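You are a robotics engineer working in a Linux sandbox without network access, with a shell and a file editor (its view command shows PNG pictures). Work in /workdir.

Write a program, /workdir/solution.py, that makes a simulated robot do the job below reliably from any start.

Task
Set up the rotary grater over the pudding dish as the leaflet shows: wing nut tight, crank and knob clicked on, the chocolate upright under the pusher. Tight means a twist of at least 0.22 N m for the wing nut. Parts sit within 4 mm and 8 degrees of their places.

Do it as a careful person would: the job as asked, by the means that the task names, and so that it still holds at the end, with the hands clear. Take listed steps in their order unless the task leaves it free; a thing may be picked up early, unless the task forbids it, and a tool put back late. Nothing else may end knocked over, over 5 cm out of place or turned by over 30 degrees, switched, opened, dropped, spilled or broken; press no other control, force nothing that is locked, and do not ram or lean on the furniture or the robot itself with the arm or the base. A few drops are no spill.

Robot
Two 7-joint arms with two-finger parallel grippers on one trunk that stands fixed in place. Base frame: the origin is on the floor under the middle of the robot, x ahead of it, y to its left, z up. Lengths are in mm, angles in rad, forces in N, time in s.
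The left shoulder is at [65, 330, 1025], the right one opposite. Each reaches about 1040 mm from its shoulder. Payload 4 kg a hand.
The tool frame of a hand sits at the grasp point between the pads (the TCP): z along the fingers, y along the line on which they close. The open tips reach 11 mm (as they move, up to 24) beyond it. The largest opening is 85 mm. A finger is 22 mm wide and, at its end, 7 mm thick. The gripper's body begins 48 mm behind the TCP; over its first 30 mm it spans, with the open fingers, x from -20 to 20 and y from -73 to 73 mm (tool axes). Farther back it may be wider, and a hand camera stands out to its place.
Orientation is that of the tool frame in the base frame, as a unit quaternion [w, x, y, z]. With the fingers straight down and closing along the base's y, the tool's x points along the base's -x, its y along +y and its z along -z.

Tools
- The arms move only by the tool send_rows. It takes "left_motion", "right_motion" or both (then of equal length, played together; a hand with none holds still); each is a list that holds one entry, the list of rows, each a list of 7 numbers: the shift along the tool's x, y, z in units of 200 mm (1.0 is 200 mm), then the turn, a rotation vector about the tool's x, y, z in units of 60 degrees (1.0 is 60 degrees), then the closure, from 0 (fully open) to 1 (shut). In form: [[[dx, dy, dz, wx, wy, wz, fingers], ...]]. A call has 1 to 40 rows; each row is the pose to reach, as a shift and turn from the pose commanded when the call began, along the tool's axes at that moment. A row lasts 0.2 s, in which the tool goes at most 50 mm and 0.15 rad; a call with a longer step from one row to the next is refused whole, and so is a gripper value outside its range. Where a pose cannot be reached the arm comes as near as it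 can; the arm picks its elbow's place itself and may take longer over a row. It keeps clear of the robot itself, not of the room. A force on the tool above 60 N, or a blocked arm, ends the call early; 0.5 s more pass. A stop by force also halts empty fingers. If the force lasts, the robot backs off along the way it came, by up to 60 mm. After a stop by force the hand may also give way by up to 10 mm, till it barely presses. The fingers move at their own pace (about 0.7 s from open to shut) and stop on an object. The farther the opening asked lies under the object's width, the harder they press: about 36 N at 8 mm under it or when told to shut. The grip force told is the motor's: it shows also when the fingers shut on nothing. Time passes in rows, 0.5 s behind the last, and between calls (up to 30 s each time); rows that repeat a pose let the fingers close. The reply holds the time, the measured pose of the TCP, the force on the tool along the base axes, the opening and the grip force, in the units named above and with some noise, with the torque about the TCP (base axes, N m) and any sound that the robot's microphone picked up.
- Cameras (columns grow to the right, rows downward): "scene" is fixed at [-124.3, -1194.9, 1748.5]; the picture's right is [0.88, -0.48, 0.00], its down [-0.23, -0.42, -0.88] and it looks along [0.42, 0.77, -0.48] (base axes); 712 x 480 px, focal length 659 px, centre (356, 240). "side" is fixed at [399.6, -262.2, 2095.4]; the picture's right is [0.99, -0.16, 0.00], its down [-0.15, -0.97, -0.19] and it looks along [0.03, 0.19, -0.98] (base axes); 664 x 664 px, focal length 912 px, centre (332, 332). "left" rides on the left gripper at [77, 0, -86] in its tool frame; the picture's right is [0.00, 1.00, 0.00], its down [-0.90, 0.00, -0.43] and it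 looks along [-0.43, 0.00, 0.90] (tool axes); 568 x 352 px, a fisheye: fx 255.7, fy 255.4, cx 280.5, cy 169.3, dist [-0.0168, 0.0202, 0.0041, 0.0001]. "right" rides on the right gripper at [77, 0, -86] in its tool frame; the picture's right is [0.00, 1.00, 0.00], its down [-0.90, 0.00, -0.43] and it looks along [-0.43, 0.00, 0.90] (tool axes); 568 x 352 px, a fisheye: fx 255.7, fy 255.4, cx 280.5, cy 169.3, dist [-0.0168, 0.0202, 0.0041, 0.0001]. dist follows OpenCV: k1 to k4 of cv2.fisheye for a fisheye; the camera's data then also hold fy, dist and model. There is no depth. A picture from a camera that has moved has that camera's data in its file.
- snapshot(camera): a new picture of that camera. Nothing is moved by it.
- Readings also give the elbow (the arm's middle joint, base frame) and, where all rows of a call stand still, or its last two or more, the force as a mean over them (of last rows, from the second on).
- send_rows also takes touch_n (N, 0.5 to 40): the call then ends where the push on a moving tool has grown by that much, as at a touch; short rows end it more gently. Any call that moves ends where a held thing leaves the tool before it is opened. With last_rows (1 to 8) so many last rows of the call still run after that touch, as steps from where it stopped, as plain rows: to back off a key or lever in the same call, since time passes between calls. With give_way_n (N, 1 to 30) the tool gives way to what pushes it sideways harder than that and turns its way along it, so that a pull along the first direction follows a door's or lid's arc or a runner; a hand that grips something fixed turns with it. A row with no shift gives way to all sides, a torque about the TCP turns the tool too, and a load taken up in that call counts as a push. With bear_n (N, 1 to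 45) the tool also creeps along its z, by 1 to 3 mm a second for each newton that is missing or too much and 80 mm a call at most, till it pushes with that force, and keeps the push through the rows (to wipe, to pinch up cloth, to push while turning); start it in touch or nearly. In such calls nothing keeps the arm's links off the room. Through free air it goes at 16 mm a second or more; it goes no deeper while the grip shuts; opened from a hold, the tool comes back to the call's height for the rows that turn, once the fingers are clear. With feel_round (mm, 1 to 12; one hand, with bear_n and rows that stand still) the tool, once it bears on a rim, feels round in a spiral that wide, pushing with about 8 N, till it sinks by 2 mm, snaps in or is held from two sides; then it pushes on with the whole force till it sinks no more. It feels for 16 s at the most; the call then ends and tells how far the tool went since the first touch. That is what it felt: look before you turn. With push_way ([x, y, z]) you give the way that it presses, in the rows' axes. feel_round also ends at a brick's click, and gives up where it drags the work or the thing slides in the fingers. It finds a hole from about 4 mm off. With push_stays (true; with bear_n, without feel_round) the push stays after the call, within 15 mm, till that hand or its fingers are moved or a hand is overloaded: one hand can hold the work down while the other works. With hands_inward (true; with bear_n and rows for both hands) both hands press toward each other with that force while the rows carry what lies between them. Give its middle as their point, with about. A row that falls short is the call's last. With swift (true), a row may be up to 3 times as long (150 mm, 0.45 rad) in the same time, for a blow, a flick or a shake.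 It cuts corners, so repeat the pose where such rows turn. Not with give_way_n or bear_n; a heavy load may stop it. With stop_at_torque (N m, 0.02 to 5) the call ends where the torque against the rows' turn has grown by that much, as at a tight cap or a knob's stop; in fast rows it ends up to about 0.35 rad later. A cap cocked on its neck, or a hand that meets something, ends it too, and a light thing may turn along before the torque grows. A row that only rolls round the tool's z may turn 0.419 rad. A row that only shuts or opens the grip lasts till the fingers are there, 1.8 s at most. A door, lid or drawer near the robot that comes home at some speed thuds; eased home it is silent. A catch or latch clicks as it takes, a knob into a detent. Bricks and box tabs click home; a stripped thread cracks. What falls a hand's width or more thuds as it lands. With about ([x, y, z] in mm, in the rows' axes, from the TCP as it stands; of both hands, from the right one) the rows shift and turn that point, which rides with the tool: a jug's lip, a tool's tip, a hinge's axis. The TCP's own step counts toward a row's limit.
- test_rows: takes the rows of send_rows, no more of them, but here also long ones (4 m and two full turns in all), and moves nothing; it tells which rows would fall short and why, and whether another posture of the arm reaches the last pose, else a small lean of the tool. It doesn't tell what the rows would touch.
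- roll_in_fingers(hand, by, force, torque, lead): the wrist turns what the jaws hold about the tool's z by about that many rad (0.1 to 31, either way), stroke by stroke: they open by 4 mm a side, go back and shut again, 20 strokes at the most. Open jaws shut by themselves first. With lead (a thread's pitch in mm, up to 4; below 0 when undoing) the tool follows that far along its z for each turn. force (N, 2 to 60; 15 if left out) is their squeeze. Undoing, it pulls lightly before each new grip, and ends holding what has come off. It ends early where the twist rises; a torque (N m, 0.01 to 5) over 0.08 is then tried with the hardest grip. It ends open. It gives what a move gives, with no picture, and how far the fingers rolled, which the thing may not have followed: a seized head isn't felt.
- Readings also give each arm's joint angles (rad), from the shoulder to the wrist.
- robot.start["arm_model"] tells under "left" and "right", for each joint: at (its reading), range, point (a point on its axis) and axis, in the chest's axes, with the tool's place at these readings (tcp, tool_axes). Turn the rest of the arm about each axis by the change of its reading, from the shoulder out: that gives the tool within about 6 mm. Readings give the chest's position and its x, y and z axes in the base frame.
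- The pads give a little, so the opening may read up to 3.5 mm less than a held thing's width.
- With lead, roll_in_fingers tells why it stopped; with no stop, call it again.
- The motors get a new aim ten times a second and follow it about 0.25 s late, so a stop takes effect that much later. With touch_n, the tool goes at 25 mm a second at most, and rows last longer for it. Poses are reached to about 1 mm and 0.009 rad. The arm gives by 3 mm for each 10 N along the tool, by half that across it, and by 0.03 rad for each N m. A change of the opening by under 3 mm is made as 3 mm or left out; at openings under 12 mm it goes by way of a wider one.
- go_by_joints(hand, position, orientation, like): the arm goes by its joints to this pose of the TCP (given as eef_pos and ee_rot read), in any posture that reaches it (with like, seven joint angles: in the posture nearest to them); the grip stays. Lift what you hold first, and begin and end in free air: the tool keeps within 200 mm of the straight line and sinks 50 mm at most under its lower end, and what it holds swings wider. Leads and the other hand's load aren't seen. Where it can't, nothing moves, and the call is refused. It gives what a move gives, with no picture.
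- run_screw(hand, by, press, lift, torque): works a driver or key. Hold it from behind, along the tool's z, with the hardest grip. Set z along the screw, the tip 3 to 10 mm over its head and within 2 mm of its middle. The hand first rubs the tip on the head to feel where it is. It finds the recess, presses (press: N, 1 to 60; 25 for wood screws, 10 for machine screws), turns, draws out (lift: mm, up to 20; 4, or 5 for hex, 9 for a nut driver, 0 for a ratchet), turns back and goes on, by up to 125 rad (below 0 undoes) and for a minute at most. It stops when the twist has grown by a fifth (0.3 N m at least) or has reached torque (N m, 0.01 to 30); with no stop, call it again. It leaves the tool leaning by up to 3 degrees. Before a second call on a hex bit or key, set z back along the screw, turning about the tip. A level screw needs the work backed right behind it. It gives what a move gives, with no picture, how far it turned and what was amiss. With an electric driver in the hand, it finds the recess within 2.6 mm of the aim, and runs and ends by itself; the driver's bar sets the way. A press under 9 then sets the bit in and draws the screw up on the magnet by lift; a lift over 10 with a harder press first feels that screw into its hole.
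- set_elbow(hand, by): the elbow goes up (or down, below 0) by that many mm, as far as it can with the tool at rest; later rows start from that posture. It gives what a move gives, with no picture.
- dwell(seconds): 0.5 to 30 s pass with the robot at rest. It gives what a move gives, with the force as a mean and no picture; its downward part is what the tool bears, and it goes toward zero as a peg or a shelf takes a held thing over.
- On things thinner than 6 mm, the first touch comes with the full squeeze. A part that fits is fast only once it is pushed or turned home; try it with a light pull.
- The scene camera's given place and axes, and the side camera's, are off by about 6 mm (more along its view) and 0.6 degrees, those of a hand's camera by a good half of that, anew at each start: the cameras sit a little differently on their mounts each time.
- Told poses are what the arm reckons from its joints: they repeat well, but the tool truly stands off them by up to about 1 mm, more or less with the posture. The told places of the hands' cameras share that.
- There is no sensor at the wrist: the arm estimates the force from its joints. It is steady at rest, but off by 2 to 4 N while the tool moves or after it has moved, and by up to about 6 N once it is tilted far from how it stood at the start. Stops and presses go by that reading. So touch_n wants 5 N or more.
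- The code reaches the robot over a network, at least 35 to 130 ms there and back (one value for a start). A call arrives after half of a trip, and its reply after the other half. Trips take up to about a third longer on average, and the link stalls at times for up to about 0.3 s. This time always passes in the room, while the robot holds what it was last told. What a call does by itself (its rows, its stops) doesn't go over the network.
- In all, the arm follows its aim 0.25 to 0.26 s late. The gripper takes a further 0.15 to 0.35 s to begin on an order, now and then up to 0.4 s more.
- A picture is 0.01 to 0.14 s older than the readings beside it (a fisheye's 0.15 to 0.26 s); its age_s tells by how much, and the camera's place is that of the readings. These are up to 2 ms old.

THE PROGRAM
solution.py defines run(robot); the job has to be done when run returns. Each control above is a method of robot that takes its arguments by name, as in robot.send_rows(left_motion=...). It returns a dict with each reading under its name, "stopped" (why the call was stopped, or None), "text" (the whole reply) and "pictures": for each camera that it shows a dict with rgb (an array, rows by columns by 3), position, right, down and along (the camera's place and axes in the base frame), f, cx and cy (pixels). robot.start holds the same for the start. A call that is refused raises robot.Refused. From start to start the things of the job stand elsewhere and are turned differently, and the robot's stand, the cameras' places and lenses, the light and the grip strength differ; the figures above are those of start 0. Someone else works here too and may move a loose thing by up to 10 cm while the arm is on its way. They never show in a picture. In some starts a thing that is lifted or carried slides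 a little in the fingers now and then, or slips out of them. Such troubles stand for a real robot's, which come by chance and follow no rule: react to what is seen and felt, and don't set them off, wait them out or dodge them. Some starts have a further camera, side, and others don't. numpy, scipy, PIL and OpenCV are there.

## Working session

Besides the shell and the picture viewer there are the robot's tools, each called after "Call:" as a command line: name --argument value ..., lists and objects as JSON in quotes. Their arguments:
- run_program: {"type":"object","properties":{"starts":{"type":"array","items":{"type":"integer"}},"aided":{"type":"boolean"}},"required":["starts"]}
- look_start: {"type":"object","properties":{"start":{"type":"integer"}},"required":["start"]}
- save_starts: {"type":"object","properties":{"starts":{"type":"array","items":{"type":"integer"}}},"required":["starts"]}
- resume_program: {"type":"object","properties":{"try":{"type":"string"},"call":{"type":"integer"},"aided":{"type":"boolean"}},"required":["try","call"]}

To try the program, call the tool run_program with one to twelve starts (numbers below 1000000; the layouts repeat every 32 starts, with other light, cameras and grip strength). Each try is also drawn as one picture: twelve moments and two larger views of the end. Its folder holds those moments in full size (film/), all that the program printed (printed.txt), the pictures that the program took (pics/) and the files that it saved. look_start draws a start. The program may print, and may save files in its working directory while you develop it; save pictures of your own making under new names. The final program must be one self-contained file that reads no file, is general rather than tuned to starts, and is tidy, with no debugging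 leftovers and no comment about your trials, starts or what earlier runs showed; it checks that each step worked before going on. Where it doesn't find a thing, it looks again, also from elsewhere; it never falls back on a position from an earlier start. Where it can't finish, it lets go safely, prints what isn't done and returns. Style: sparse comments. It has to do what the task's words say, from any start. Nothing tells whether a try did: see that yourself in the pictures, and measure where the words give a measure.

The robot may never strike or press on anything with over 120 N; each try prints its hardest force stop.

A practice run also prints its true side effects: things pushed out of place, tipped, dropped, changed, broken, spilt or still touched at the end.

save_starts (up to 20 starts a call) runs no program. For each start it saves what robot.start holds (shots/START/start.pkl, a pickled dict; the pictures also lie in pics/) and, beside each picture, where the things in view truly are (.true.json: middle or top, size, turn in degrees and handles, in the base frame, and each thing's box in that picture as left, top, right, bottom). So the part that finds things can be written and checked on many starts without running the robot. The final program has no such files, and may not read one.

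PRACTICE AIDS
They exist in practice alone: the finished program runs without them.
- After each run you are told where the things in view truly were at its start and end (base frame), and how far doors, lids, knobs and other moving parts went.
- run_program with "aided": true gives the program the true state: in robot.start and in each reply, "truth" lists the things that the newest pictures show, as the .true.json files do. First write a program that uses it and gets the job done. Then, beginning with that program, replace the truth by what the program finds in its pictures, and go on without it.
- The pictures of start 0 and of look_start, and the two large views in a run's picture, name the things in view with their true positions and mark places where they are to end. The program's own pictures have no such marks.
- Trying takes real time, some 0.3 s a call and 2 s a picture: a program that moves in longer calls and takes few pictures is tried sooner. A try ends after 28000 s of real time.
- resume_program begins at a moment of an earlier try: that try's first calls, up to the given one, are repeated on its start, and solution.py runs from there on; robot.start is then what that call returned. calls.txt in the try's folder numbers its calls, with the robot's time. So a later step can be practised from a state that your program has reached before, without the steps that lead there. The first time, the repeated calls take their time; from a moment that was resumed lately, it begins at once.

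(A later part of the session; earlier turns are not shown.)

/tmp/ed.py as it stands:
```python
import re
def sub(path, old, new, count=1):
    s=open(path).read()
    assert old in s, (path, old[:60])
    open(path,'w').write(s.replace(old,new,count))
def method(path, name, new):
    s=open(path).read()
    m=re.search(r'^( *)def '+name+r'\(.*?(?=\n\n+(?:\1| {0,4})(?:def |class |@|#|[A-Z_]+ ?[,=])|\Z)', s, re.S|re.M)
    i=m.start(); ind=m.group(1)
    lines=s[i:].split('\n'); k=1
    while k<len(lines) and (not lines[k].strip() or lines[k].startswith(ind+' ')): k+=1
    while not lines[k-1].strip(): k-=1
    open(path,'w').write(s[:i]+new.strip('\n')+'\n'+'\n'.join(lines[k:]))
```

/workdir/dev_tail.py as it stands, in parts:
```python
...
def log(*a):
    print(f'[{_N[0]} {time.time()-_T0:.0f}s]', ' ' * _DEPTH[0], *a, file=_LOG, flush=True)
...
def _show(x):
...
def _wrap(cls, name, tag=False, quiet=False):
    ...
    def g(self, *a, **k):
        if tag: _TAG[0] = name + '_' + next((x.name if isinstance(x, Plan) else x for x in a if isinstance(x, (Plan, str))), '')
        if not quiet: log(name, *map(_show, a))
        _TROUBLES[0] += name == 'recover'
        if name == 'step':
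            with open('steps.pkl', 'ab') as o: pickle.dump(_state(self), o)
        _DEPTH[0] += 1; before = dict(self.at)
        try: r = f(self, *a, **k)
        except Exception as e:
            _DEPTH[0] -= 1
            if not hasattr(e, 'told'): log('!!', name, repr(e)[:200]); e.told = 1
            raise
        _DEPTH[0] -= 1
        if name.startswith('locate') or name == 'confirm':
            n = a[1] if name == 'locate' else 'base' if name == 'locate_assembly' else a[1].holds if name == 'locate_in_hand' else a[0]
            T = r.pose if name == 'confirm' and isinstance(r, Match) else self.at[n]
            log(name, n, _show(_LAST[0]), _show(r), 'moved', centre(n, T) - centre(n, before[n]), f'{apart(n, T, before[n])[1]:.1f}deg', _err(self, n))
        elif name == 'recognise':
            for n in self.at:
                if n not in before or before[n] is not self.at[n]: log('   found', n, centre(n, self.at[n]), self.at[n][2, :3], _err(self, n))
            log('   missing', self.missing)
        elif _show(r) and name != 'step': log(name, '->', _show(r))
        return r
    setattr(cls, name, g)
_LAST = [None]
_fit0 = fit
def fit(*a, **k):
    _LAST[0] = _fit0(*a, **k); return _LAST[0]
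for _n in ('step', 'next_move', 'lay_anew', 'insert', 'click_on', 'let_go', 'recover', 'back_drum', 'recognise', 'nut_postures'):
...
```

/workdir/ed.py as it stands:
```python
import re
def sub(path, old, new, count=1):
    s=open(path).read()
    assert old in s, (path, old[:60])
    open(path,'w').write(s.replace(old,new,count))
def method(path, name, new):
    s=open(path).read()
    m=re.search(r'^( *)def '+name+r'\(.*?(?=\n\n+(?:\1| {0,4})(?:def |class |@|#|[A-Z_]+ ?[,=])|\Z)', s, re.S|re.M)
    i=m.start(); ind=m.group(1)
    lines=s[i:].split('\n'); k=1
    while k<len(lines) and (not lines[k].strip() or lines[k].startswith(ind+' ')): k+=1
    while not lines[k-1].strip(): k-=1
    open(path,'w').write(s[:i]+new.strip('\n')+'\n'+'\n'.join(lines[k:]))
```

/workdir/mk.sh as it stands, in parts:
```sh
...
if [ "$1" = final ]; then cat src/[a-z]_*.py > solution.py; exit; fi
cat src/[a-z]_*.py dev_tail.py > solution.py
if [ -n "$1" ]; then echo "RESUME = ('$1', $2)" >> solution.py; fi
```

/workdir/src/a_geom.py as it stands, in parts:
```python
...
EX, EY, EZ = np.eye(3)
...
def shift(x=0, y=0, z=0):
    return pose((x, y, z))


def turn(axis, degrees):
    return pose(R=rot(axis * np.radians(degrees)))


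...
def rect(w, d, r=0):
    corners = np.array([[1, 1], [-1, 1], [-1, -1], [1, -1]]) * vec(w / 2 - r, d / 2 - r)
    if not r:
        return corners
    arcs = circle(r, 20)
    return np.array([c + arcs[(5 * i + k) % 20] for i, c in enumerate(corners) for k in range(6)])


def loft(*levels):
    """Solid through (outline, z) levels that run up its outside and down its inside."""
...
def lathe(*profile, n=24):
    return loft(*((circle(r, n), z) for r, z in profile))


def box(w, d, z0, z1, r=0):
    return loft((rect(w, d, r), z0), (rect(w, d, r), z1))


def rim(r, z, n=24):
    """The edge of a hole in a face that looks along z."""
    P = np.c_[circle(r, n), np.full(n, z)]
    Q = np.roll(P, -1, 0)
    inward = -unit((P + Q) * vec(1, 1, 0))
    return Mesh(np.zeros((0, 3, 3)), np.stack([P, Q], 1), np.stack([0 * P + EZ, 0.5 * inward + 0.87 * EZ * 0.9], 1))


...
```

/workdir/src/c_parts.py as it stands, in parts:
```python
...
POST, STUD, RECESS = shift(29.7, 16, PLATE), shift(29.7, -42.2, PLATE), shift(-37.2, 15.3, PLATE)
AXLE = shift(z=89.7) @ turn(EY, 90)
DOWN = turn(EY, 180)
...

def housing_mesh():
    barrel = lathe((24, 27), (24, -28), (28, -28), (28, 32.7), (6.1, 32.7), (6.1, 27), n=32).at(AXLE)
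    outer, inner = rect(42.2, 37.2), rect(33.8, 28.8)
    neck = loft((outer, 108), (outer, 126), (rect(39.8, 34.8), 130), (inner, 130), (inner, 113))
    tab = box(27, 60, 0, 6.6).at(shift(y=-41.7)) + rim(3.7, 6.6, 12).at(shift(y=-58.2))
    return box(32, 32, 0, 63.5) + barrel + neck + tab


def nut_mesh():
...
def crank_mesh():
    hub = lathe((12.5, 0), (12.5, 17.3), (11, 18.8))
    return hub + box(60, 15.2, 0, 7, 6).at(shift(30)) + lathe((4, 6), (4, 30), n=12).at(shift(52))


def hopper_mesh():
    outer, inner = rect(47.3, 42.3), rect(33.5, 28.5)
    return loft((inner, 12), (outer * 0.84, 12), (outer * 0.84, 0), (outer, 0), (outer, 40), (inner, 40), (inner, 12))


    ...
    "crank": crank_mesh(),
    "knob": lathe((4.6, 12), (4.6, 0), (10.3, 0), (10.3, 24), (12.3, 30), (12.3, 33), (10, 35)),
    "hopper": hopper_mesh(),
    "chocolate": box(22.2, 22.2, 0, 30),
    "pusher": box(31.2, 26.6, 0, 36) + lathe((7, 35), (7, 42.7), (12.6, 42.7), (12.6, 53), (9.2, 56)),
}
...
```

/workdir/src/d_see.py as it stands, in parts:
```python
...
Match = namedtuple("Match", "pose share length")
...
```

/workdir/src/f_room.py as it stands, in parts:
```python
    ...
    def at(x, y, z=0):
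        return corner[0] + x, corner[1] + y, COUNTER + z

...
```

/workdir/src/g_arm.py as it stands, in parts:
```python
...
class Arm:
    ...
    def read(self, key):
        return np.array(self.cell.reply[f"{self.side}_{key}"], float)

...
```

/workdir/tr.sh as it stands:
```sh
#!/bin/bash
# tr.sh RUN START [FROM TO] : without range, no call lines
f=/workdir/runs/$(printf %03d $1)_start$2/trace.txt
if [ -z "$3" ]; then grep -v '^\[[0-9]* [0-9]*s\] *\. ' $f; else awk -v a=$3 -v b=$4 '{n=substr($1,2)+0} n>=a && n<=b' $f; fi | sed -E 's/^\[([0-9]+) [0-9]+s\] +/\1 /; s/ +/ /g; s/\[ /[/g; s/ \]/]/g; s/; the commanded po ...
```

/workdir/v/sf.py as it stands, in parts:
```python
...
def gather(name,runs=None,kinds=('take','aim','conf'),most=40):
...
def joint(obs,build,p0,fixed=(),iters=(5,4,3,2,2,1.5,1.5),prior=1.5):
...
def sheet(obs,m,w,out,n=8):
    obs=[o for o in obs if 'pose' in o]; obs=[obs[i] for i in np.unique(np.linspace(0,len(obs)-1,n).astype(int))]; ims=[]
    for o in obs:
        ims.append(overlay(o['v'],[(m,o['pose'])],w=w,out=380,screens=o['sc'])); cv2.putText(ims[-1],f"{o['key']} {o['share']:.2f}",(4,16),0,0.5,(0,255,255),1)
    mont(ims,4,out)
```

View /workdir/v/a.png

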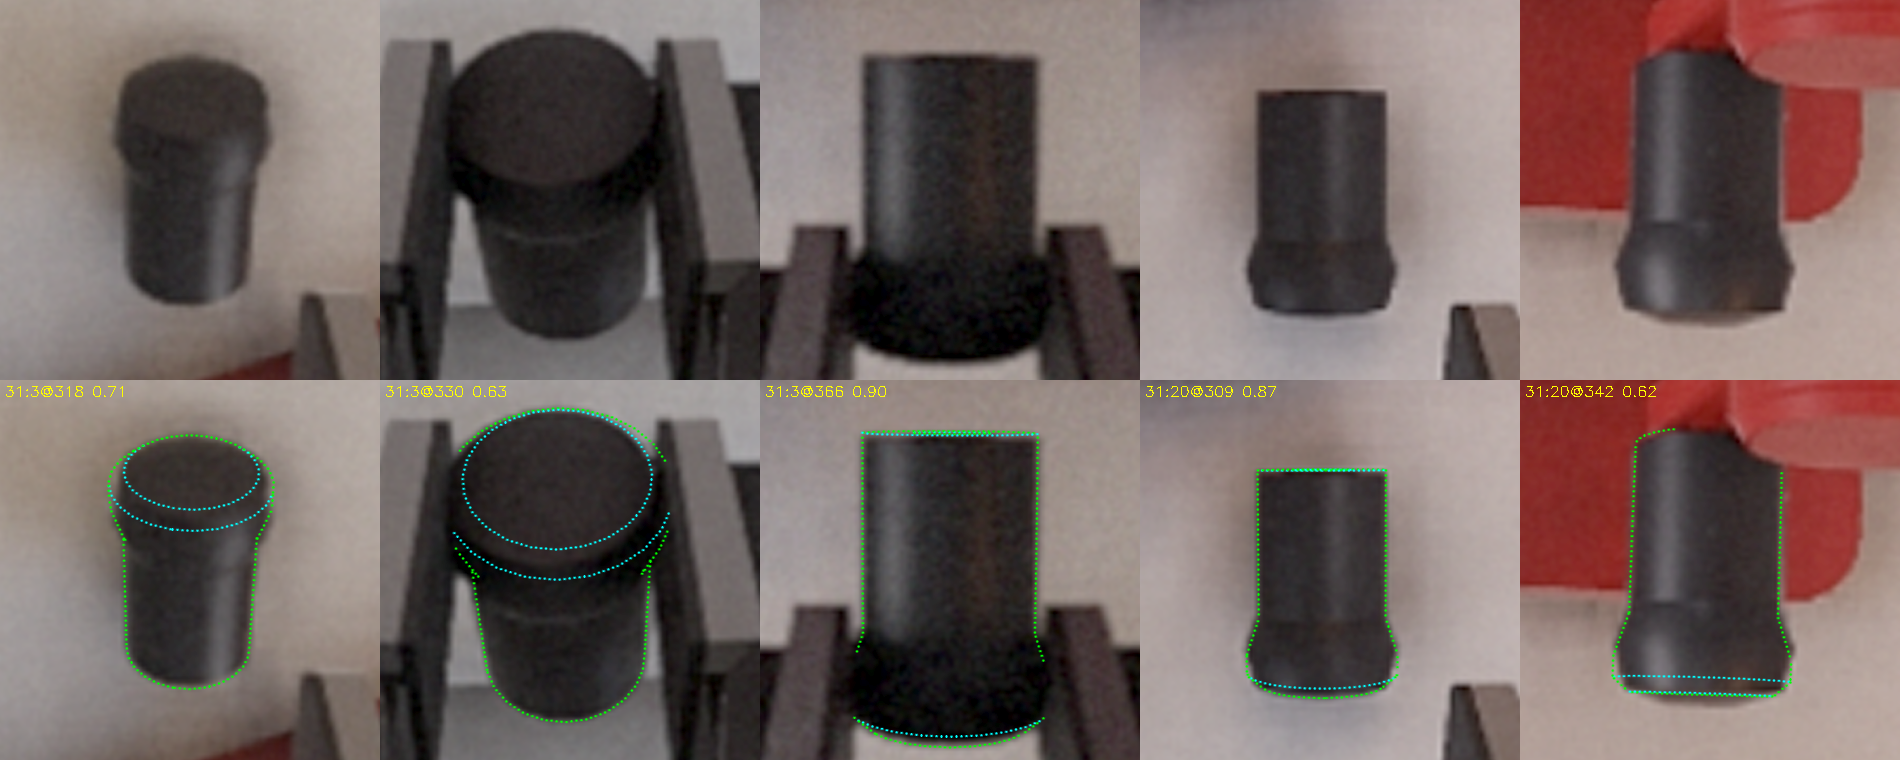

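```bash
cd /workdir; cat > v/f1.py <<'E'
exec(open('v/sf.py').read())
obs=gather('knob')
b=lambda p: lathe((4.6,12),(4.6,0),(p['r0'],0),(p['r0'],p['z1']),(p['r1'],p['z1']),(p['r2'],p['z2']),(p['r3'],p['z3']))
p=joint(obs,b,dict(r0=10.3,z1=24,r1=11,r2=12.3,z2=29.5,r3=11,z3=35.5))
sheet(obs,b(p),90,'v/a.png')
obs=gather('chocolate',kinds=('take','aim'))
b=lambda p: box(p['w'],p['w'],0,p['h'])
p=joint(obs,b,dict(w=22.2,h=30))
obs=gather('hopper')
def b(p):
    outer,inner=rect(p['w'],p['d']),rect(p['wi'],p['di']); low=rect(p['wl'],p['dl'])
    return loft((inner,12),(low,12),(low,0),(outer,0),(outer,p['h']),(inner,p['h']),(inner,12))
p=joint(obs,b,dict(w=47.3,d=42.3,wi=33.5,di=28.5,wl=39.7,dl=35.5,h=40))
sheet(obs,b(p),130,'v/b.png')
E
./py v/f1.py
```

```text
16 share 0.76 r0=10.48(0.03) z1=23.00(0.08) r1=10.72(0.11) r2=12.24(0.12) z2=29.43(0.28) r3=10.73(0.10) z3=34.64(0.07)
   take 6 mean [ 0.18  0.66 -0.02  0.    0.02  0.21  0.79] sd [0.58 0.72 0.04 0.06 0.05 0.89 0.12]
   aim 8 mean [ 0.29  0.14  0.06 -0.3  -0.   -0.47  0.76] sd [0.28 0.45 0.2  0.22 0.03 0.33 0.16]
   conf 2 mean [-0.28  0.39 -0.02 -0.    0.   -0.21  0.6 ] sd [0.36 0.32 0.01 0.04 0.   0.   0.06]
6 share 0.79 w=22.55(0.11) h=30.04(0.26)
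   take 3 mean [-0.81  0.07  0.01  0.    0.01 -0.12  0.88] sd [1.22 0.1  0.05 0.01 0.01 0.02 0.05]
   aim 3 mean [ 0.1   0.06  0.02 -0.    0.07 -0.04  0.71] sd [0.47 0.03 0.08 0.02 0.1  0.06 0.09]
9 share 0.83 w=47.05(0.09) d=42.04(0.10) wi=33.64(0.07) di=28.47(0.08) wl=39.70(0.34) dl=35.50(0.34) h=40.47(0.16)
   take 3 mean [-0.58 -0.37 -0.02  0.02 -0.01 -0.23  0.9 ] sd [0.96 0.21 0.01 0.02 0.01 0.31 0.04]
   aim 3 mean [ 0.13 -0.07  0.13 -0.07  0.28  0.11  0.8 ] sd [0.31 0.62 0.09 0.12 0.11 0.1  0.04]
   conf 3 mean [-0.07  0.17 -0.08 -0.07  0.15  0.13  0.8 ] sd [0.2  0.15 0.18 0.03 0.1  0.1  0.03]
```

View /workdir/v/b.png

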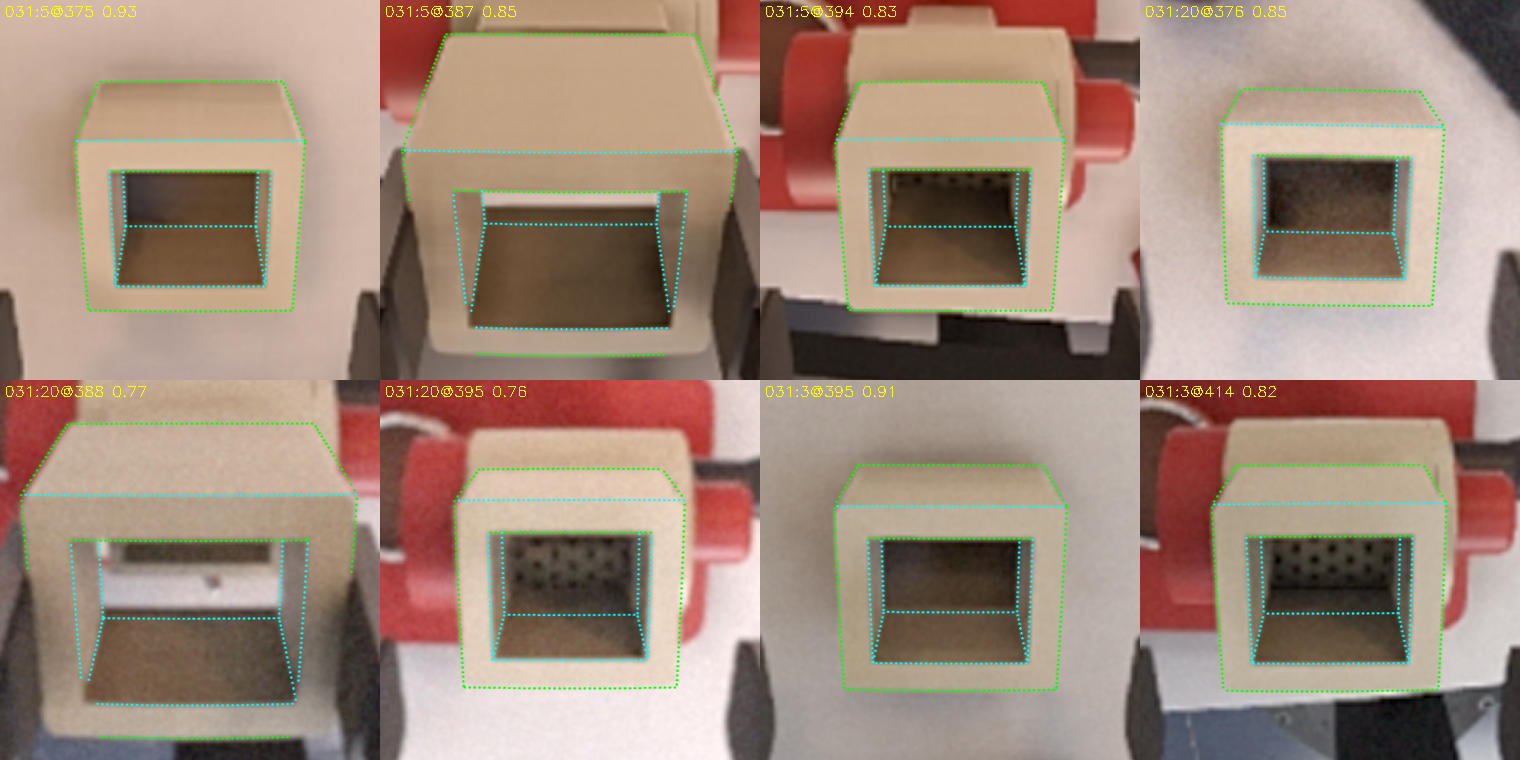

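```bash
cd /workdir; cat > v/f1.py <<'E'
exec(open('v/sf.py').read())
obs=gather('hopper')
def b(p):
    outer,inner=rect(p['w'],p['d']),rect(p['wi'],p['di']); low=rect(p['wl'],p['dl'])
    return loft((inner,p['zs']),(low,p['zs']),(low,0),(outer,0),(outer,p['h']),(inner,p['h']),(inner,p['zs']))
p=joint(obs,b,dict(w=47.1,d=42.1,wi=33.6,di=28.5,wl=39.7,dl=35.5,h=40.3,zs=10))
obs=gather('crank')
def b(p):
    hub=lathe((p['r0'],0),(p['r1'],p['z1']),(p['r1'],p['z2']),(p['r2'],p['z3']))
    return hub+box(p['L'],p['w'],p['za'],p['zb'],6).at(shift(p['L']/2))+lathe((p['rp'],6),(p['rp'],p['zp']),n=12).at(shift(p['xp']))
p=joint(obs,b,dict(r0=12,r1=12.5,z1=1,z2=17.3,r2=11,z3=18.8,L=60,w=15.2,za=0,zb=7,rp=4,zp=30,xp=52),fixed=('za',))
sheet(obs,b(p),150,'v/a.png',12)
obs=gather('pusher')
b=lambda p: box(p['w'],p['d'],0,p['h'])+lathe((p['rs'],35),(p['rs'],p['z1']),(p['r1'],p['z1']),(p['r2'],p['z2']),(p['r3'],p['z3']))
p=joint(obs,b,dict(w=31.2,d=26.6,h=36,rs=7,z1=42.7,r1=12.4,r2=12.6,z2=53,r3=9.2,z3=56))
sheet(obs,b(p),120,'v/b.png')
E
./py v/f1.py
```

```text
9 share 0.83 w=47.01(0.09) d=41.99(0.11) wi=33.70(0.08) di=28.46(0.08) wl=39.70(0.34) dl=35.50(0.34) h=40.54(0.16) zs=9.78(0.26)
   take 3 mean [-0.56 -0.38 -0.01  0.03 -0.   -0.22  0.9 ] sd [0.97 0.2  0.01 0.03 0.01 0.33 0.04]
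   aim 3 mean [ 0.19 -0.07  0.11 -0.08  0.23  0.12  0.79] sd [0.37 0.6  0.09 0.17 0.11 0.09 0.05]
   conf 3 mean [-0.04  0.19 -0.09 -0.05  0.14  0.11  0.81] sd [0.2  0.17 0.18 0.09 0.11 0.1  0.03]
15 share 0.79 r0=12.31(0.08) r1=12.39(0.06) z1=1.00(0.33) z2=17.26(0.25) r2=11.05(0.05) z3=19.85(0.11) L=60.27(0.26) w=15.72(0.13) zb=6.81(0.17) rp=3.94(0.10) zp=30.05(0.25) xp=52.43(0.21)
   take 5 mean [-0.4  -0.04  0.01  0.    0.   -0.48  0.83] sd [0.42 0.27 0.04 0.01 0.01 0.24 0.05]
   aim 5 mean [-0.    0.18  0.18  0.13 -0.24  0.01  0.81] sd [0.23 0.15 0.09 0.09 0.2  0.09 0.04]
   conf 5 mean [ 0.76 -0.23 -0.32  0.26 -0.28  0.03  0.74] sd [0.52 0.32 0.14 0.13 0.24 0.17 0.09]
9 share 0.66 w=31.07(0.12) d=26.13(0.15) h=35.89(0.24) rs=7.00(0.34) z1=42.59(0.30) r1=12.34(0.10) r2=12.75(0.06) z2=53.08(0.20) r3=9.19(0.08) z3=56.11(0.24)
   take 3 mean [-1.1   0.01  0.02  0.01 -0.   -0.06  0.76] sd [0.5  0.23 0.01 0.01 0.01 0.9  0.03]
   aim 3 mean [-0.11  0.43  0.01 -0.13 -0.04  0.01  0.74] sd [0.36 0.4  0.05 0.35 0.01 0.04 0.08]
   conf 3 mean [-0.01  0.66 -0.03 -0.13 -0.04 -0.01  0.5 ] sd [0.68 0.07 0.02 0.02 0.24 0.08 0.17]
```

View /workdir/v/a.png

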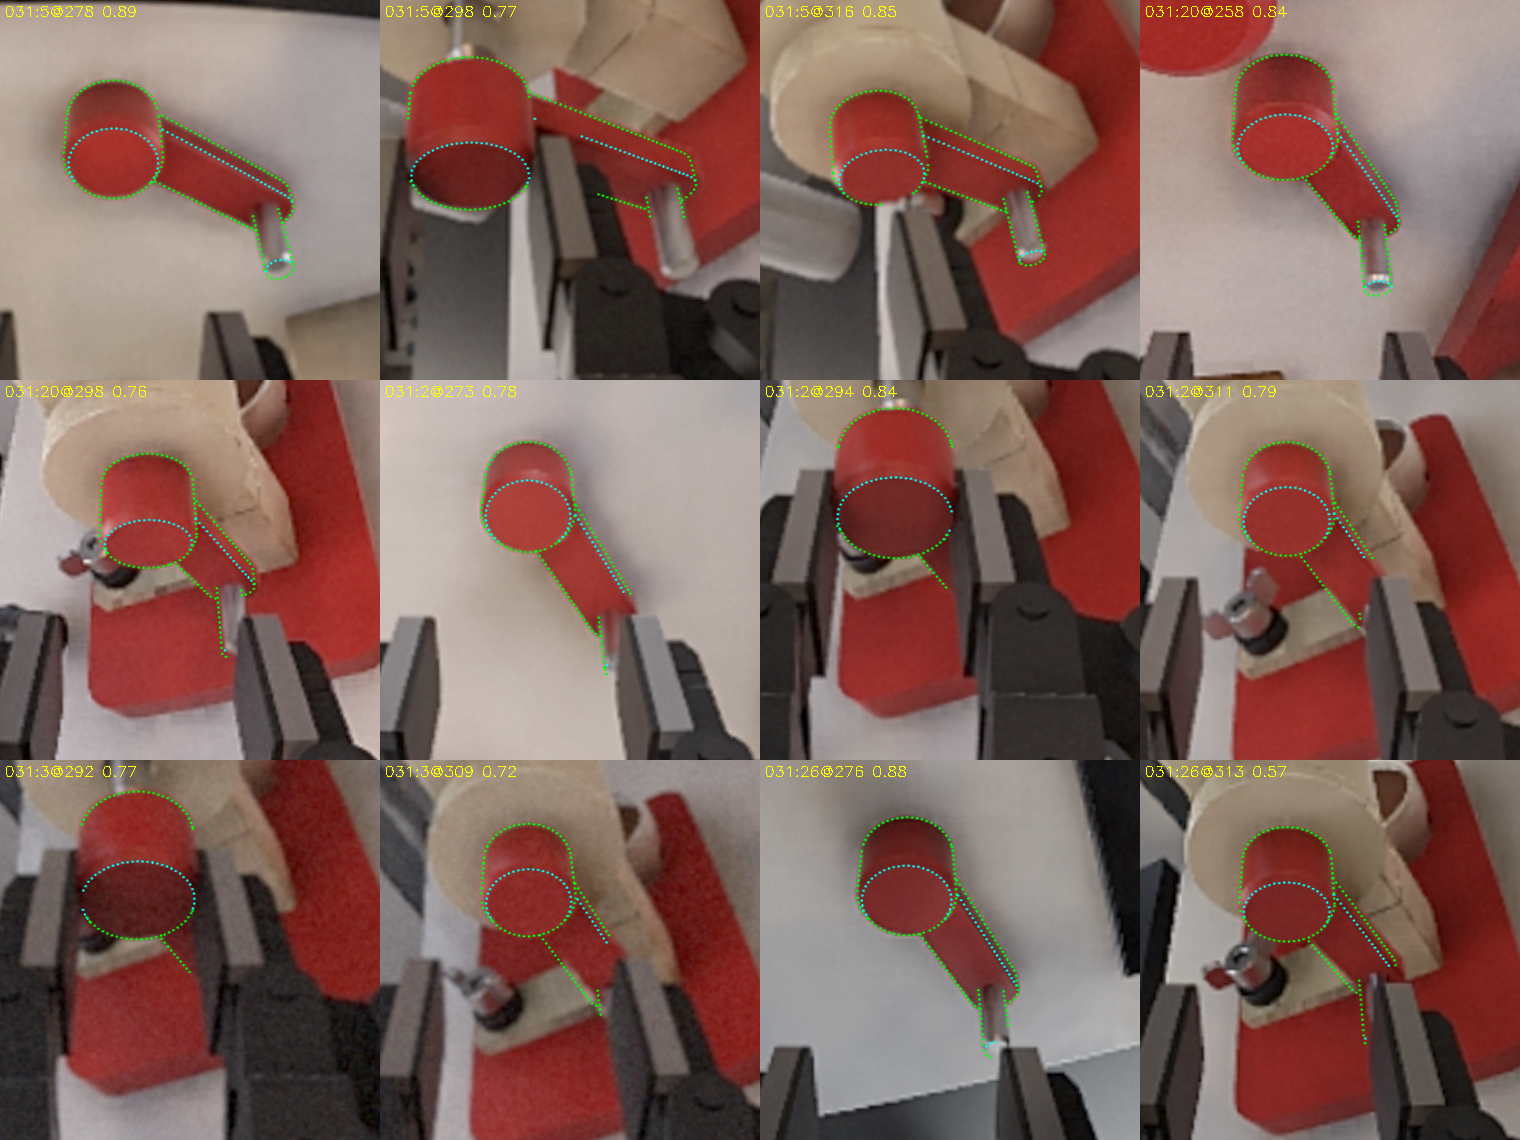

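View /workdir/v/b.png

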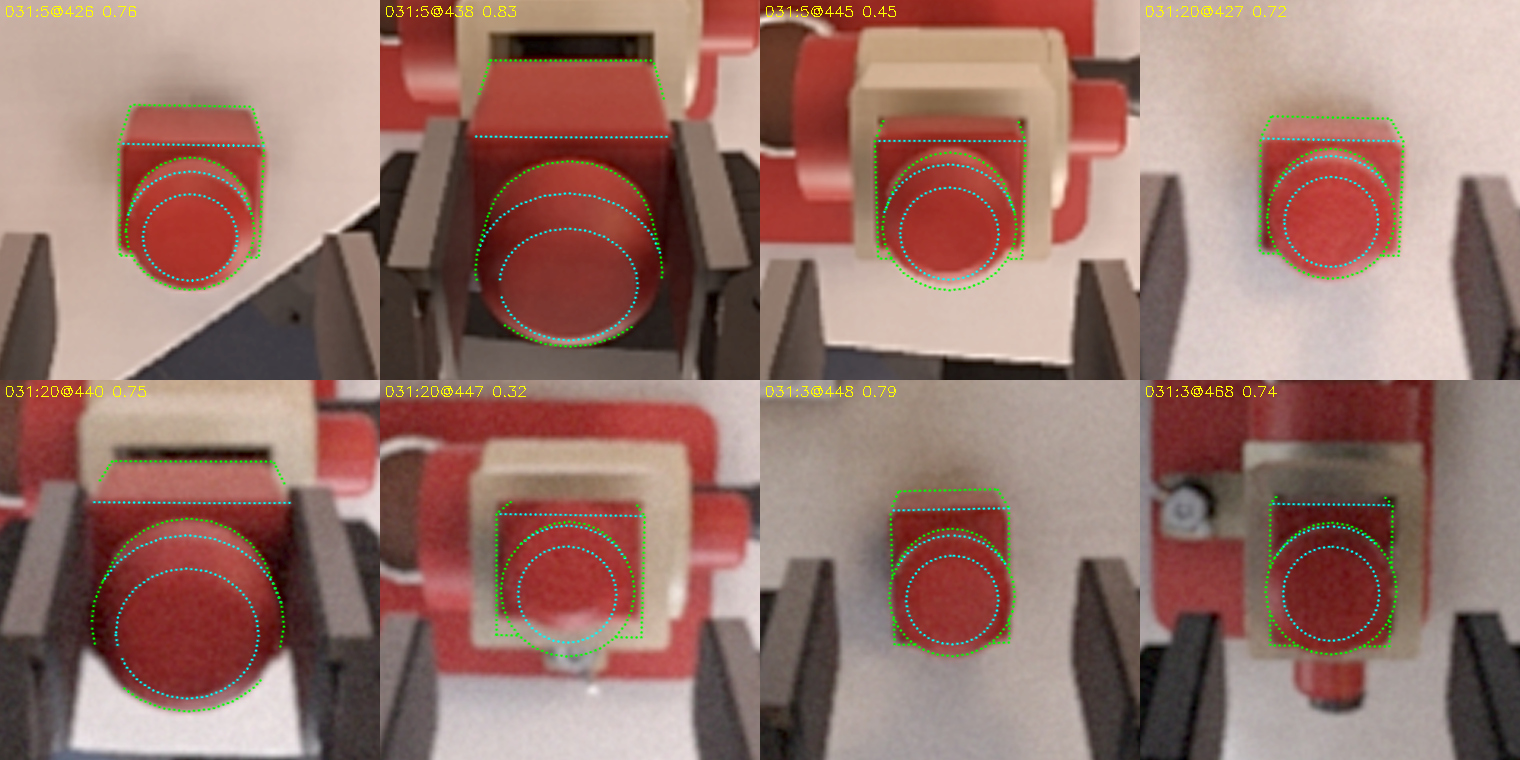

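```bash
cd /workdir; ./py - <<'E'
from ed import *
f='src/c_parts.py'
sub(f,'lathe((4.6, 12), (4.6, 0), (10.3, 0), (10.3, 24), (12.3, 30), (12.3, 33), (10, 35))','lathe((4.6, 12), (4.6, 0), (10.5, 0), (10.5, 22.5), (12.25, 29.4), (10.75, 34.7))')
sub(f,'box(22.2, 22.2, 0, 30)','box(22.4, 22.4, 0, 30)')
sub(f,'''    outer, inner = rect(47.3, 42.3), rect(33.5, 28.5)
    return loft((inner, 12), (outer * 0.84, 12), (outer * 0.84, 0), (outer, 0), (outer, 40), (inner, 40), (inner, 12))''','''    outer, skirt, inner = rect(47.1, 42.1), rect(42.8, 37.8), rect(33.7, 28.5)
    return loft((inner, 10), (skirt, 10), (skirt, 0), (outer, 0), (outer, 40.3), (inner, 40.3), (inner, 10))''')
sub(f,'''    hub = lathe((12.5, 0), (12.5, 17.3), (11, 18.8))
    return hub + box(60, 15.2, 0, 7, 6).at(shift(30)) + lathe((4, 6), (4, 30), n=12).at(shift(52))''','''    hub = lathe((12.4, 0), (12.4, 17.3), (11, 19.8))
    return hub + box(60, 15.7, 0, 6.9, 6).at(shift(30)) + lathe((4, 6), (4, 30), n=12).at(shift(52.2))''')
sub(f,'box(31.2, 26.6, 0, 36) + lathe((7, 35), (7, 42.7), (12.6, 42.7), (12.6, 53), (9.2, 56))','box(31.1, 26.2, 0, 36) + lathe((7, 35), (7, 42.6), (12.6, 42.6), (12.7, 53), (9.2, 56))')
E
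cat > v/f1.py <<'E'
exec(open('v/sf.py').read())
obs=gather('housing')
def b(p):
    barrel = lathe((p['ri'], 27), (p['ri'], p['x0']), (p['R'], p['x0']), (p['R'], p['x1']),(p['R2'], p['x2']), (6.1, p['x2']), (6.1, 27), n=32).at(shift(z=p['za']) @ turn(EY, 90))
    outer, inner = rect(p['nw'],p['nd']), rect(p['iw'],p['id'])
    neck = loft((outer, 108), (outer, p['n1']), (rect(p['tw'],p['td']), p['n2']), (inner, p['n2']), (inner, 113))
    tab = box(p['bw'], p['bl'], 0, p['bh']).at(shift(y=-11.7-p['bl']/2)) + rim(3.7, p['bh'], 12).at(shift(y=-58.2))
    return box(p['cw'],p['cd'], 0, 63.5) + barrel + neck + tab
p=joint(obs,b,dict(ri=24,x0=-28,R=28,x1=31.5,R2=27.5,x2=32.7,za=89.7,nw=42.2,nd=37.2,iw=33.8,id=28.8,n1=126,n2=130,tw=39.8,td=34.8,bw=27,bl=60,bh=6.6,cw=32,cd=32))
sheet(obs,b(p),230,'v/a.png',8)
obs=gather('washer')
p=joint(obs,lambda p:lathe((p['ri'],0),(p['R'],0),(p['R'],p['h']),(p['ri'],p['h']),(p['ri'],0)),dict(ri=3.45,R=10.8,h=7.8))
E
./py v/f1.py
```

```text
36 share 0.84 ri=25.58(0.09) x0=-28.13(0.04) R=28.24(0.03) x1=31.50(0.33) R2=27.96(0.08) x2=33.11(0.04) za=89.34(0.14) nw=40.82(0.18) nd=35.42(0.19) iw=33.75(0.05) id=29.10(0.04) n1=125.96(0.33) n2=129.57(0.11) tw=40.29(0.06) td=35.13(0.06) bw=27.40(0.10) bl=60.37(0.11) bh=6.47(0.21) cw=32.76(0.22) cd=32.05(0.24)
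   take 13 mean [-0.02 -0.02 -0.09 -0.02  0.05  0.2   0.85] sd [0.83 0.44 0.08 0.06 0.05 0.27 0.06]
   aim 11 mean [-0.07  0.15  0.06 -0.08  0.07  0.05  0.79] sd [0.53 0.7  0.27 0.49 0.12 0.18 0.12]
   conf 12 mean [-0.05 -0.34  0.18 -0.1   0.15  0.1   0.87] sd [0.33 0.36 0.11 0.32 0.13 0.21 0.06]
33 share 0.84 ri=3.53(0.04) R=10.89(0.02) h=7.64(0.16)
   take 11 mean [-0.12 -0.06  0.01  0.    0.   -0.    0.85] sd [0.95 0.82 0.02 0.   0.   0.02 0.05]
   aim 12 mean [-0.13 -0.09  0.03  0.    0.1  -0.    0.81] sd [0.28 0.53 0.1  0.03 0.1  0.01 0.08]
   conf 10 mean [ 0.4  -0.19  0.02  0.   -0.    0.    0.85] sd [0.33 0.3  0.02 0.01 0.02 0.01 0.03]
```

View /workdir/v/a.png

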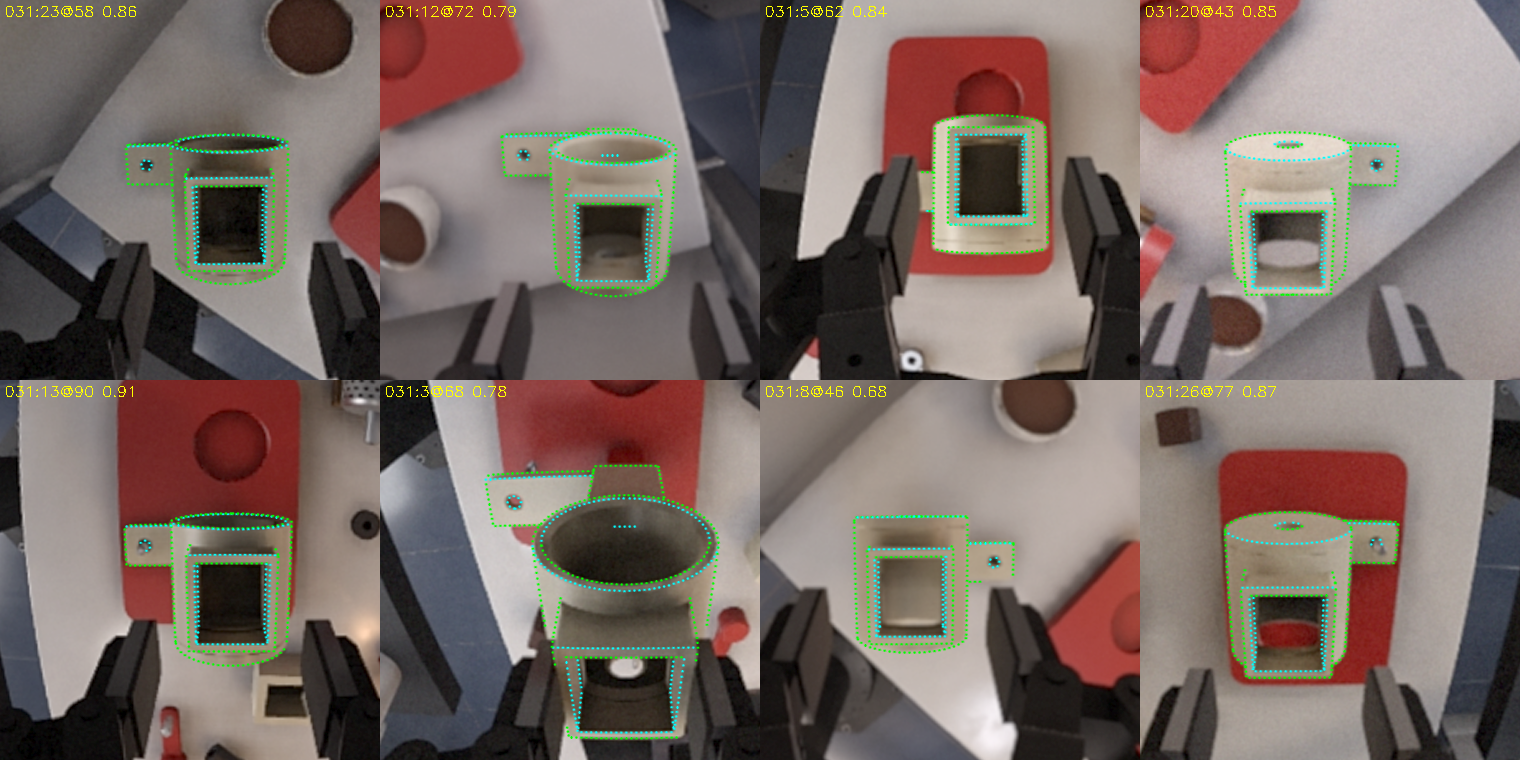

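```bash
cd /workdir; ./py - <<'E'
from ed import *
f='src/c_parts.py'
method(f,'housing_mesh','''
def housing_mesh():
    barrel = lathe((25.4, 27), (25.4, -28.1), (28.2, -28.1), (28.2, 33.1), (6.1, 33.1), (6.1, 27), n=32).at(AXLE)
    outer, inner = rect(40.4, 35.2), rect(33.7, 29)
    neck = loft((outer, 108), (outer, 129.7), (inner, 129.7), (inner, 113))
    tab = box(27.3, 60.3, 0, 6.5).at(shift(y=-41.8)) + rim(3.7, 6.5, 12).at(shift(y=-58.2))
    return box(32.4, 32.2, 0, 63.5) + barrel + neck + tab
''')
sub(f,'AXLE = shift(z=89.7)','AXLE = shift(z=89.5)')
sub('dev_tail.py',"log(name, n, _show(_LAST[0]), _show(r)","log(name, n, _show(_BEST[0]), _show(r)")
sub('dev_tail.py',"_DEPTH[0] += 1; before = dict(self.at)","_DEPTH[0] += 1; before = dict(self.at); _BEST[0] = Match(None, 0, 0)")
sub('dev_tail.py',"_LAST = [None]","_LAST = [None]; _BEST = [Match(None, 0, 0)]")
sub('dev_tail.py',"_LAST[0] = _fit0(*a, **k); return","_LAST[0] = _fit0(*a, **k); _BEST[0] = max(_BEST[0], _LAST[0], key=share); return")
E
W=170 ./tr.sh 31 26 318 385 | grep -v "go_b"
```

```text
321 . send r [570. -106.7 985.] F [-1.2 -1.3 0.3] Mz -0.15 op 37.1 
323 locate knob M(0.45,67) moved [-0.7 -0.5 -0.2] 0.3deg err [1.5 -0.5 -0.3] tilt 86 yaw 5.0
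324 . send r [569.7 -107.8 963.9] F [-0.6 -0.8 0.8] Mz 0.05 op 37.1 {'touch_n': 12} 
325 . send r [569.5 -106.8 929.7] F [-0.4 -1.3 -0.8] Mz 0.07 op 37.1 {'touch_n': 10} 
326 . send r [569.5 -106.7 930.] F [-0.7 -1.1 -0.3] Mz 0.07 op 25.0 
327 . send r [569. -106.3 955.] F [-2. -0.7 -0.6] Mz -0.39 op 25.0 
333 back_drum <knob right c9 w25 lean 18/20 cam 0.3 n6 to [494.1 -4.1 955.5]>
334 . send l [150. 300. 1149.9] F [0.3 0.6 -0.5] Mz -0.14 op 36.5 
338 . send l [495.3 104.9 1018.8] F [-0.6 1.3 0.3] Mz 0.15 op 36.5 {'touch_n': 12} 
339 . send l [495.1 94.7 1019.1] F [-0.8 2.2 -0.9] Mz -0.06 op 36.5 {'touch_n': 5} stopped in row 16 : TOUCH
340 . send l [495.2 94.7 1019.1] F [-1.1 1.8 -1.2] Mz -0.06 op 36.5 
340 aim <knob right c9 w25 lean 18/20 cam 0.3 n6 to [494.1 -4.1 955.5]>
342 locate_in_hand knob M(0.77,90) 0.77 moved [-0.2 0.8 -0.5] 1.2deg err [0.9 0.1 -0.7] tilt 89 yaw 158.0
342 locate_assembly base M(0.49,441) moved [0.5 -0.5 0.] 0.0deg err [1.3 -1.2 0.2] tilt 0 yaw -90.0
342 insert right 
343 . send r [491.6 -75.7 973.3] F [-0.1 -0.9 0.6] Mz -0.1 op 25.0 {'touch_n': 10} 
344 . send r [492.2 -61.8 973.] F [0.4 -1.2 1.7] Mz -0.17 op 25.0 {'touch_n': 7} stopped in row 14 : TOUCH
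345 . send r [491.1 -63.4 972.7] F [0.1 0. 1.3] Mz -0.14 op 25.0 
346 . send r [489.8 -43.4 976.8] F [0.5 -2.7 1.1] Mz -0.06 op 25.0 {'feel_round': 4} the right tool went since the first touch: [-1.8, 18.1, 4.4] | stopped in row 3 : it 
346 click_on right 
347 . send l [496.1 97.2 1020.8] F [0.1 6.2 -1.2] Mz 0.0 op 36.5 
347 . send r [490.1 -43.1 976.8] F [-0.1 -6.9 1.3] Mz -0.06 op 25.0 
348 . send l [496.6 96.6 1021.3] F [-0.2 10.7 -0.1] Mz 0.08 op 36.5 
348 . send r [490.7 -42.9 976.8] F [-0.1 -12. 1.] Mz -0.15 op 25.0 
349 . send l [496.8 96.5 1021.3] F [-0.6 15.1 1.2] Mz 0.09 op 36.8 
349 . send r [491.3 -42.8 976.6] F [-1.6 -16.4 1.2] Mz -0.13 op 25.0 
350 . send l [497.7 95.9 1021.5] F [-1.1 18.2 2.3] Mz 0.09 op 36.8 
350 . send r [491.8 -42.7 976.6] F [-1.7 -20.1 0.7] Mz -0.15 op 25.0 
351 . send l [497.9 95.1 1022.1] F [-0.7 21.2 4.2] Mz 0.04 op 36.8 
351 . send r [492. -43.7 977.2] F [-3.8 -24.9 1.7] Mz -0.23 op 25.0 
352 . send l [498.1 94.8 1022.3] F [-2.4 27.5 5.3] Mz -0.09 op 37.1 
352 . send r [492. -43.7 977.1] F [-3.3 -28.6 1.6] Mz -0.26 op 25.0 
353 . send l [499.7 94.1 1023.3] F [-2.3 31.4 3.9] Mz -0.17 op 32.0 
353 . send r [492.5 -43.6 977.3] F [-3.7 -31.5 2.6] Mz -0.29 op 25.0 
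354 . send l [498.1 94.3 1022.8] F [0.6 13.8 2.8] Mz -0.21 op 36.5 
354 . send r [491.8 -43.3 977.7] F [-0.1 -14.3 1.3] Mz -0.14 op 25.0 
355 . send l [497.2 94.1 1022.] F [0.1 8.3 3.] Mz -0.11 op 36.5 
355 . send r [490.8 -43.2 977.8] F [0.7 -6. 1.3] Mz -0.08 op 25.0 
356 . send l [496.6 94.4 1022.] F [-0.3 5. 2.] Mz -0.11 op 36.5 
356 . send r [490.5 -43.3 977.8] F [0.4 -2.9 2.2] Mz -0.05 op 25.0 
357 . send r [489.7 -78. 977.4] F [-0.1 0. 2.2] Mz -0.01 op 25.0 {'touch_n': 6} 
357 !! click_on Trouble("the knob doesn't click on")
357 recover
358 . send l [495.6 117.4 1045.5] F [-0.4 1.1 -0.3] Mz -0.03 op 36.5 
358 step
358 next_move knob
358 next_move -> <knob right c2 w25 lean 23/22 cam 0.4 n5 to [491.1 -6.4 955.7]> True
358 seat <knob right c2 w25 lean 23/22 cam 0.4 n5 to [491.1 -6.4 955.7]>
365 back_drum <knob right c2 w25 lean 23/22 cam 0.4 n5 to [491.1 -6.4 955.7]>
366 . send l [150. 300.1 1149.9] F [-0.6 1.3 -1.] Mz 0.03 op 36.5 
369 . send l [495.3 104.8 1018.6] F [-0.6 1.3 -0.9] Mz -0.07 op 36.5 {'touch_n': 12} 
370 . send l [495.7 94.2 1019.3] F [0.1 3.1 -0.7] Mz -0.06 op 36.5 {'touch_n': 5} stopped in row 15 : TOUCH
371 . send l [495.3 95.2 1019.] F [-0.4 2.1 -0.9] Mz 0.05 op 36.5 
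371 aim <knob right c2 w25 lean 23/22 cam 0.4 n5 to [491.1 -6.4 955.7]>
373 locate_in_hand knob M(0.24,93) 0.58 moved [0.7 -0.4 -0.1] 2.4deg err [0.8 0.1 -0.1] tilt 86 yaw 86.0
373 locate_assembly base M(0.61,427) moved [0. 0.6 0.1] 0.1deg err [1.4 -0.6 0.3] tilt 0 yaw -90.0
373 insert right 
374 . send r [495.3 -74.9 972.7] F [-1.7 -0.1 1.] Mz -0.09 op 25.0 {'touch_n': 10} 
375 . send r [496. -61.5 972.6] F [-0.8 -1.4 0.7] Mz -0.17 op 25.0 {'touch_n': 7} stopped in row 14 : TOUCH
376 . send r [496. -63.6 972.8] F [-1. -0.4 0.8] Mz -0.13 op 25.0 
377 . send r [492.5 -42.4 977.6] F [-0.4 -1.2 3.3] Mz -0.14 op 24.3 {'feel_round': 4} the right tool went since the first touch: [-3.6, 18.6, 5.3] | stopped in row 3 : it
377 click_on right 
378 . send l [497. 96.8 1020.6] F [0.6 3.9 -0.1] Mz 0.06 op 36.5 
378 . send r [493.5 -41.8 977.5] F [-0.2 -3.4 3.] Mz -0.17 op 24.3 
379 . send l [498. 96.2 1021.3] F [0.2 10.1 0.5] Mz 0.11 op 36.5 
379 . send r [494.1 -40.8 977.6] F [-0.4 -8. 2.4] Mz -0.25 op 24.3 
380 . send l [498.1 96.4 1021.5] F [0.7 13.9 1.6] Mz 0.17 op 36.5 
380 . send r [494.5 -40.4 977.7] F [-1.6 -11.7 2.1] Mz -0.32 op 24.3 
381 . send l [498.6 96.3 1022.3] F [-0.4 18.3 1.6] Mz 0.1 op 36.8 
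381 . send r [495.4 -39.5 977.4] F [-1.2 -15.9 2.7] Mz -0.31 op 24.3 
382 . send l [499.8 96.7 1022.7] F [0.7 21.9 1.4] Mz 0.12 op 36.8 
382 . send r [496. -38.8 977.5] F [-2.8 -20.7 3.] Mz -0.3 op 24.3 
383 . send l [499.8 96.5 1022.9] F [0.4 25.2 2.2] Mz 0.11 op 36.8 
383 . send r [496. -38.8 977.3] F [-2.7 -24. 1.8] Mz -0.31 op 24.3 
384 . send l [499.9 96.5 1023.] F [-0.5 28.9 2.] Mz 0.02 op 36.8 
384 . send r [496.1 -38.6 977.1] F [-4.4 -29.6 1.8] Mz -0.31 op 24.3 
385 . send l [498.5 97.2 1022.5] F [0.1 15. 1.3] Mz 0.28 op 36.5 
385 . send r [495. -38.6 977.4] F [-1.9 -13.5 1.2] Mz -0.32 op 24.3 
```

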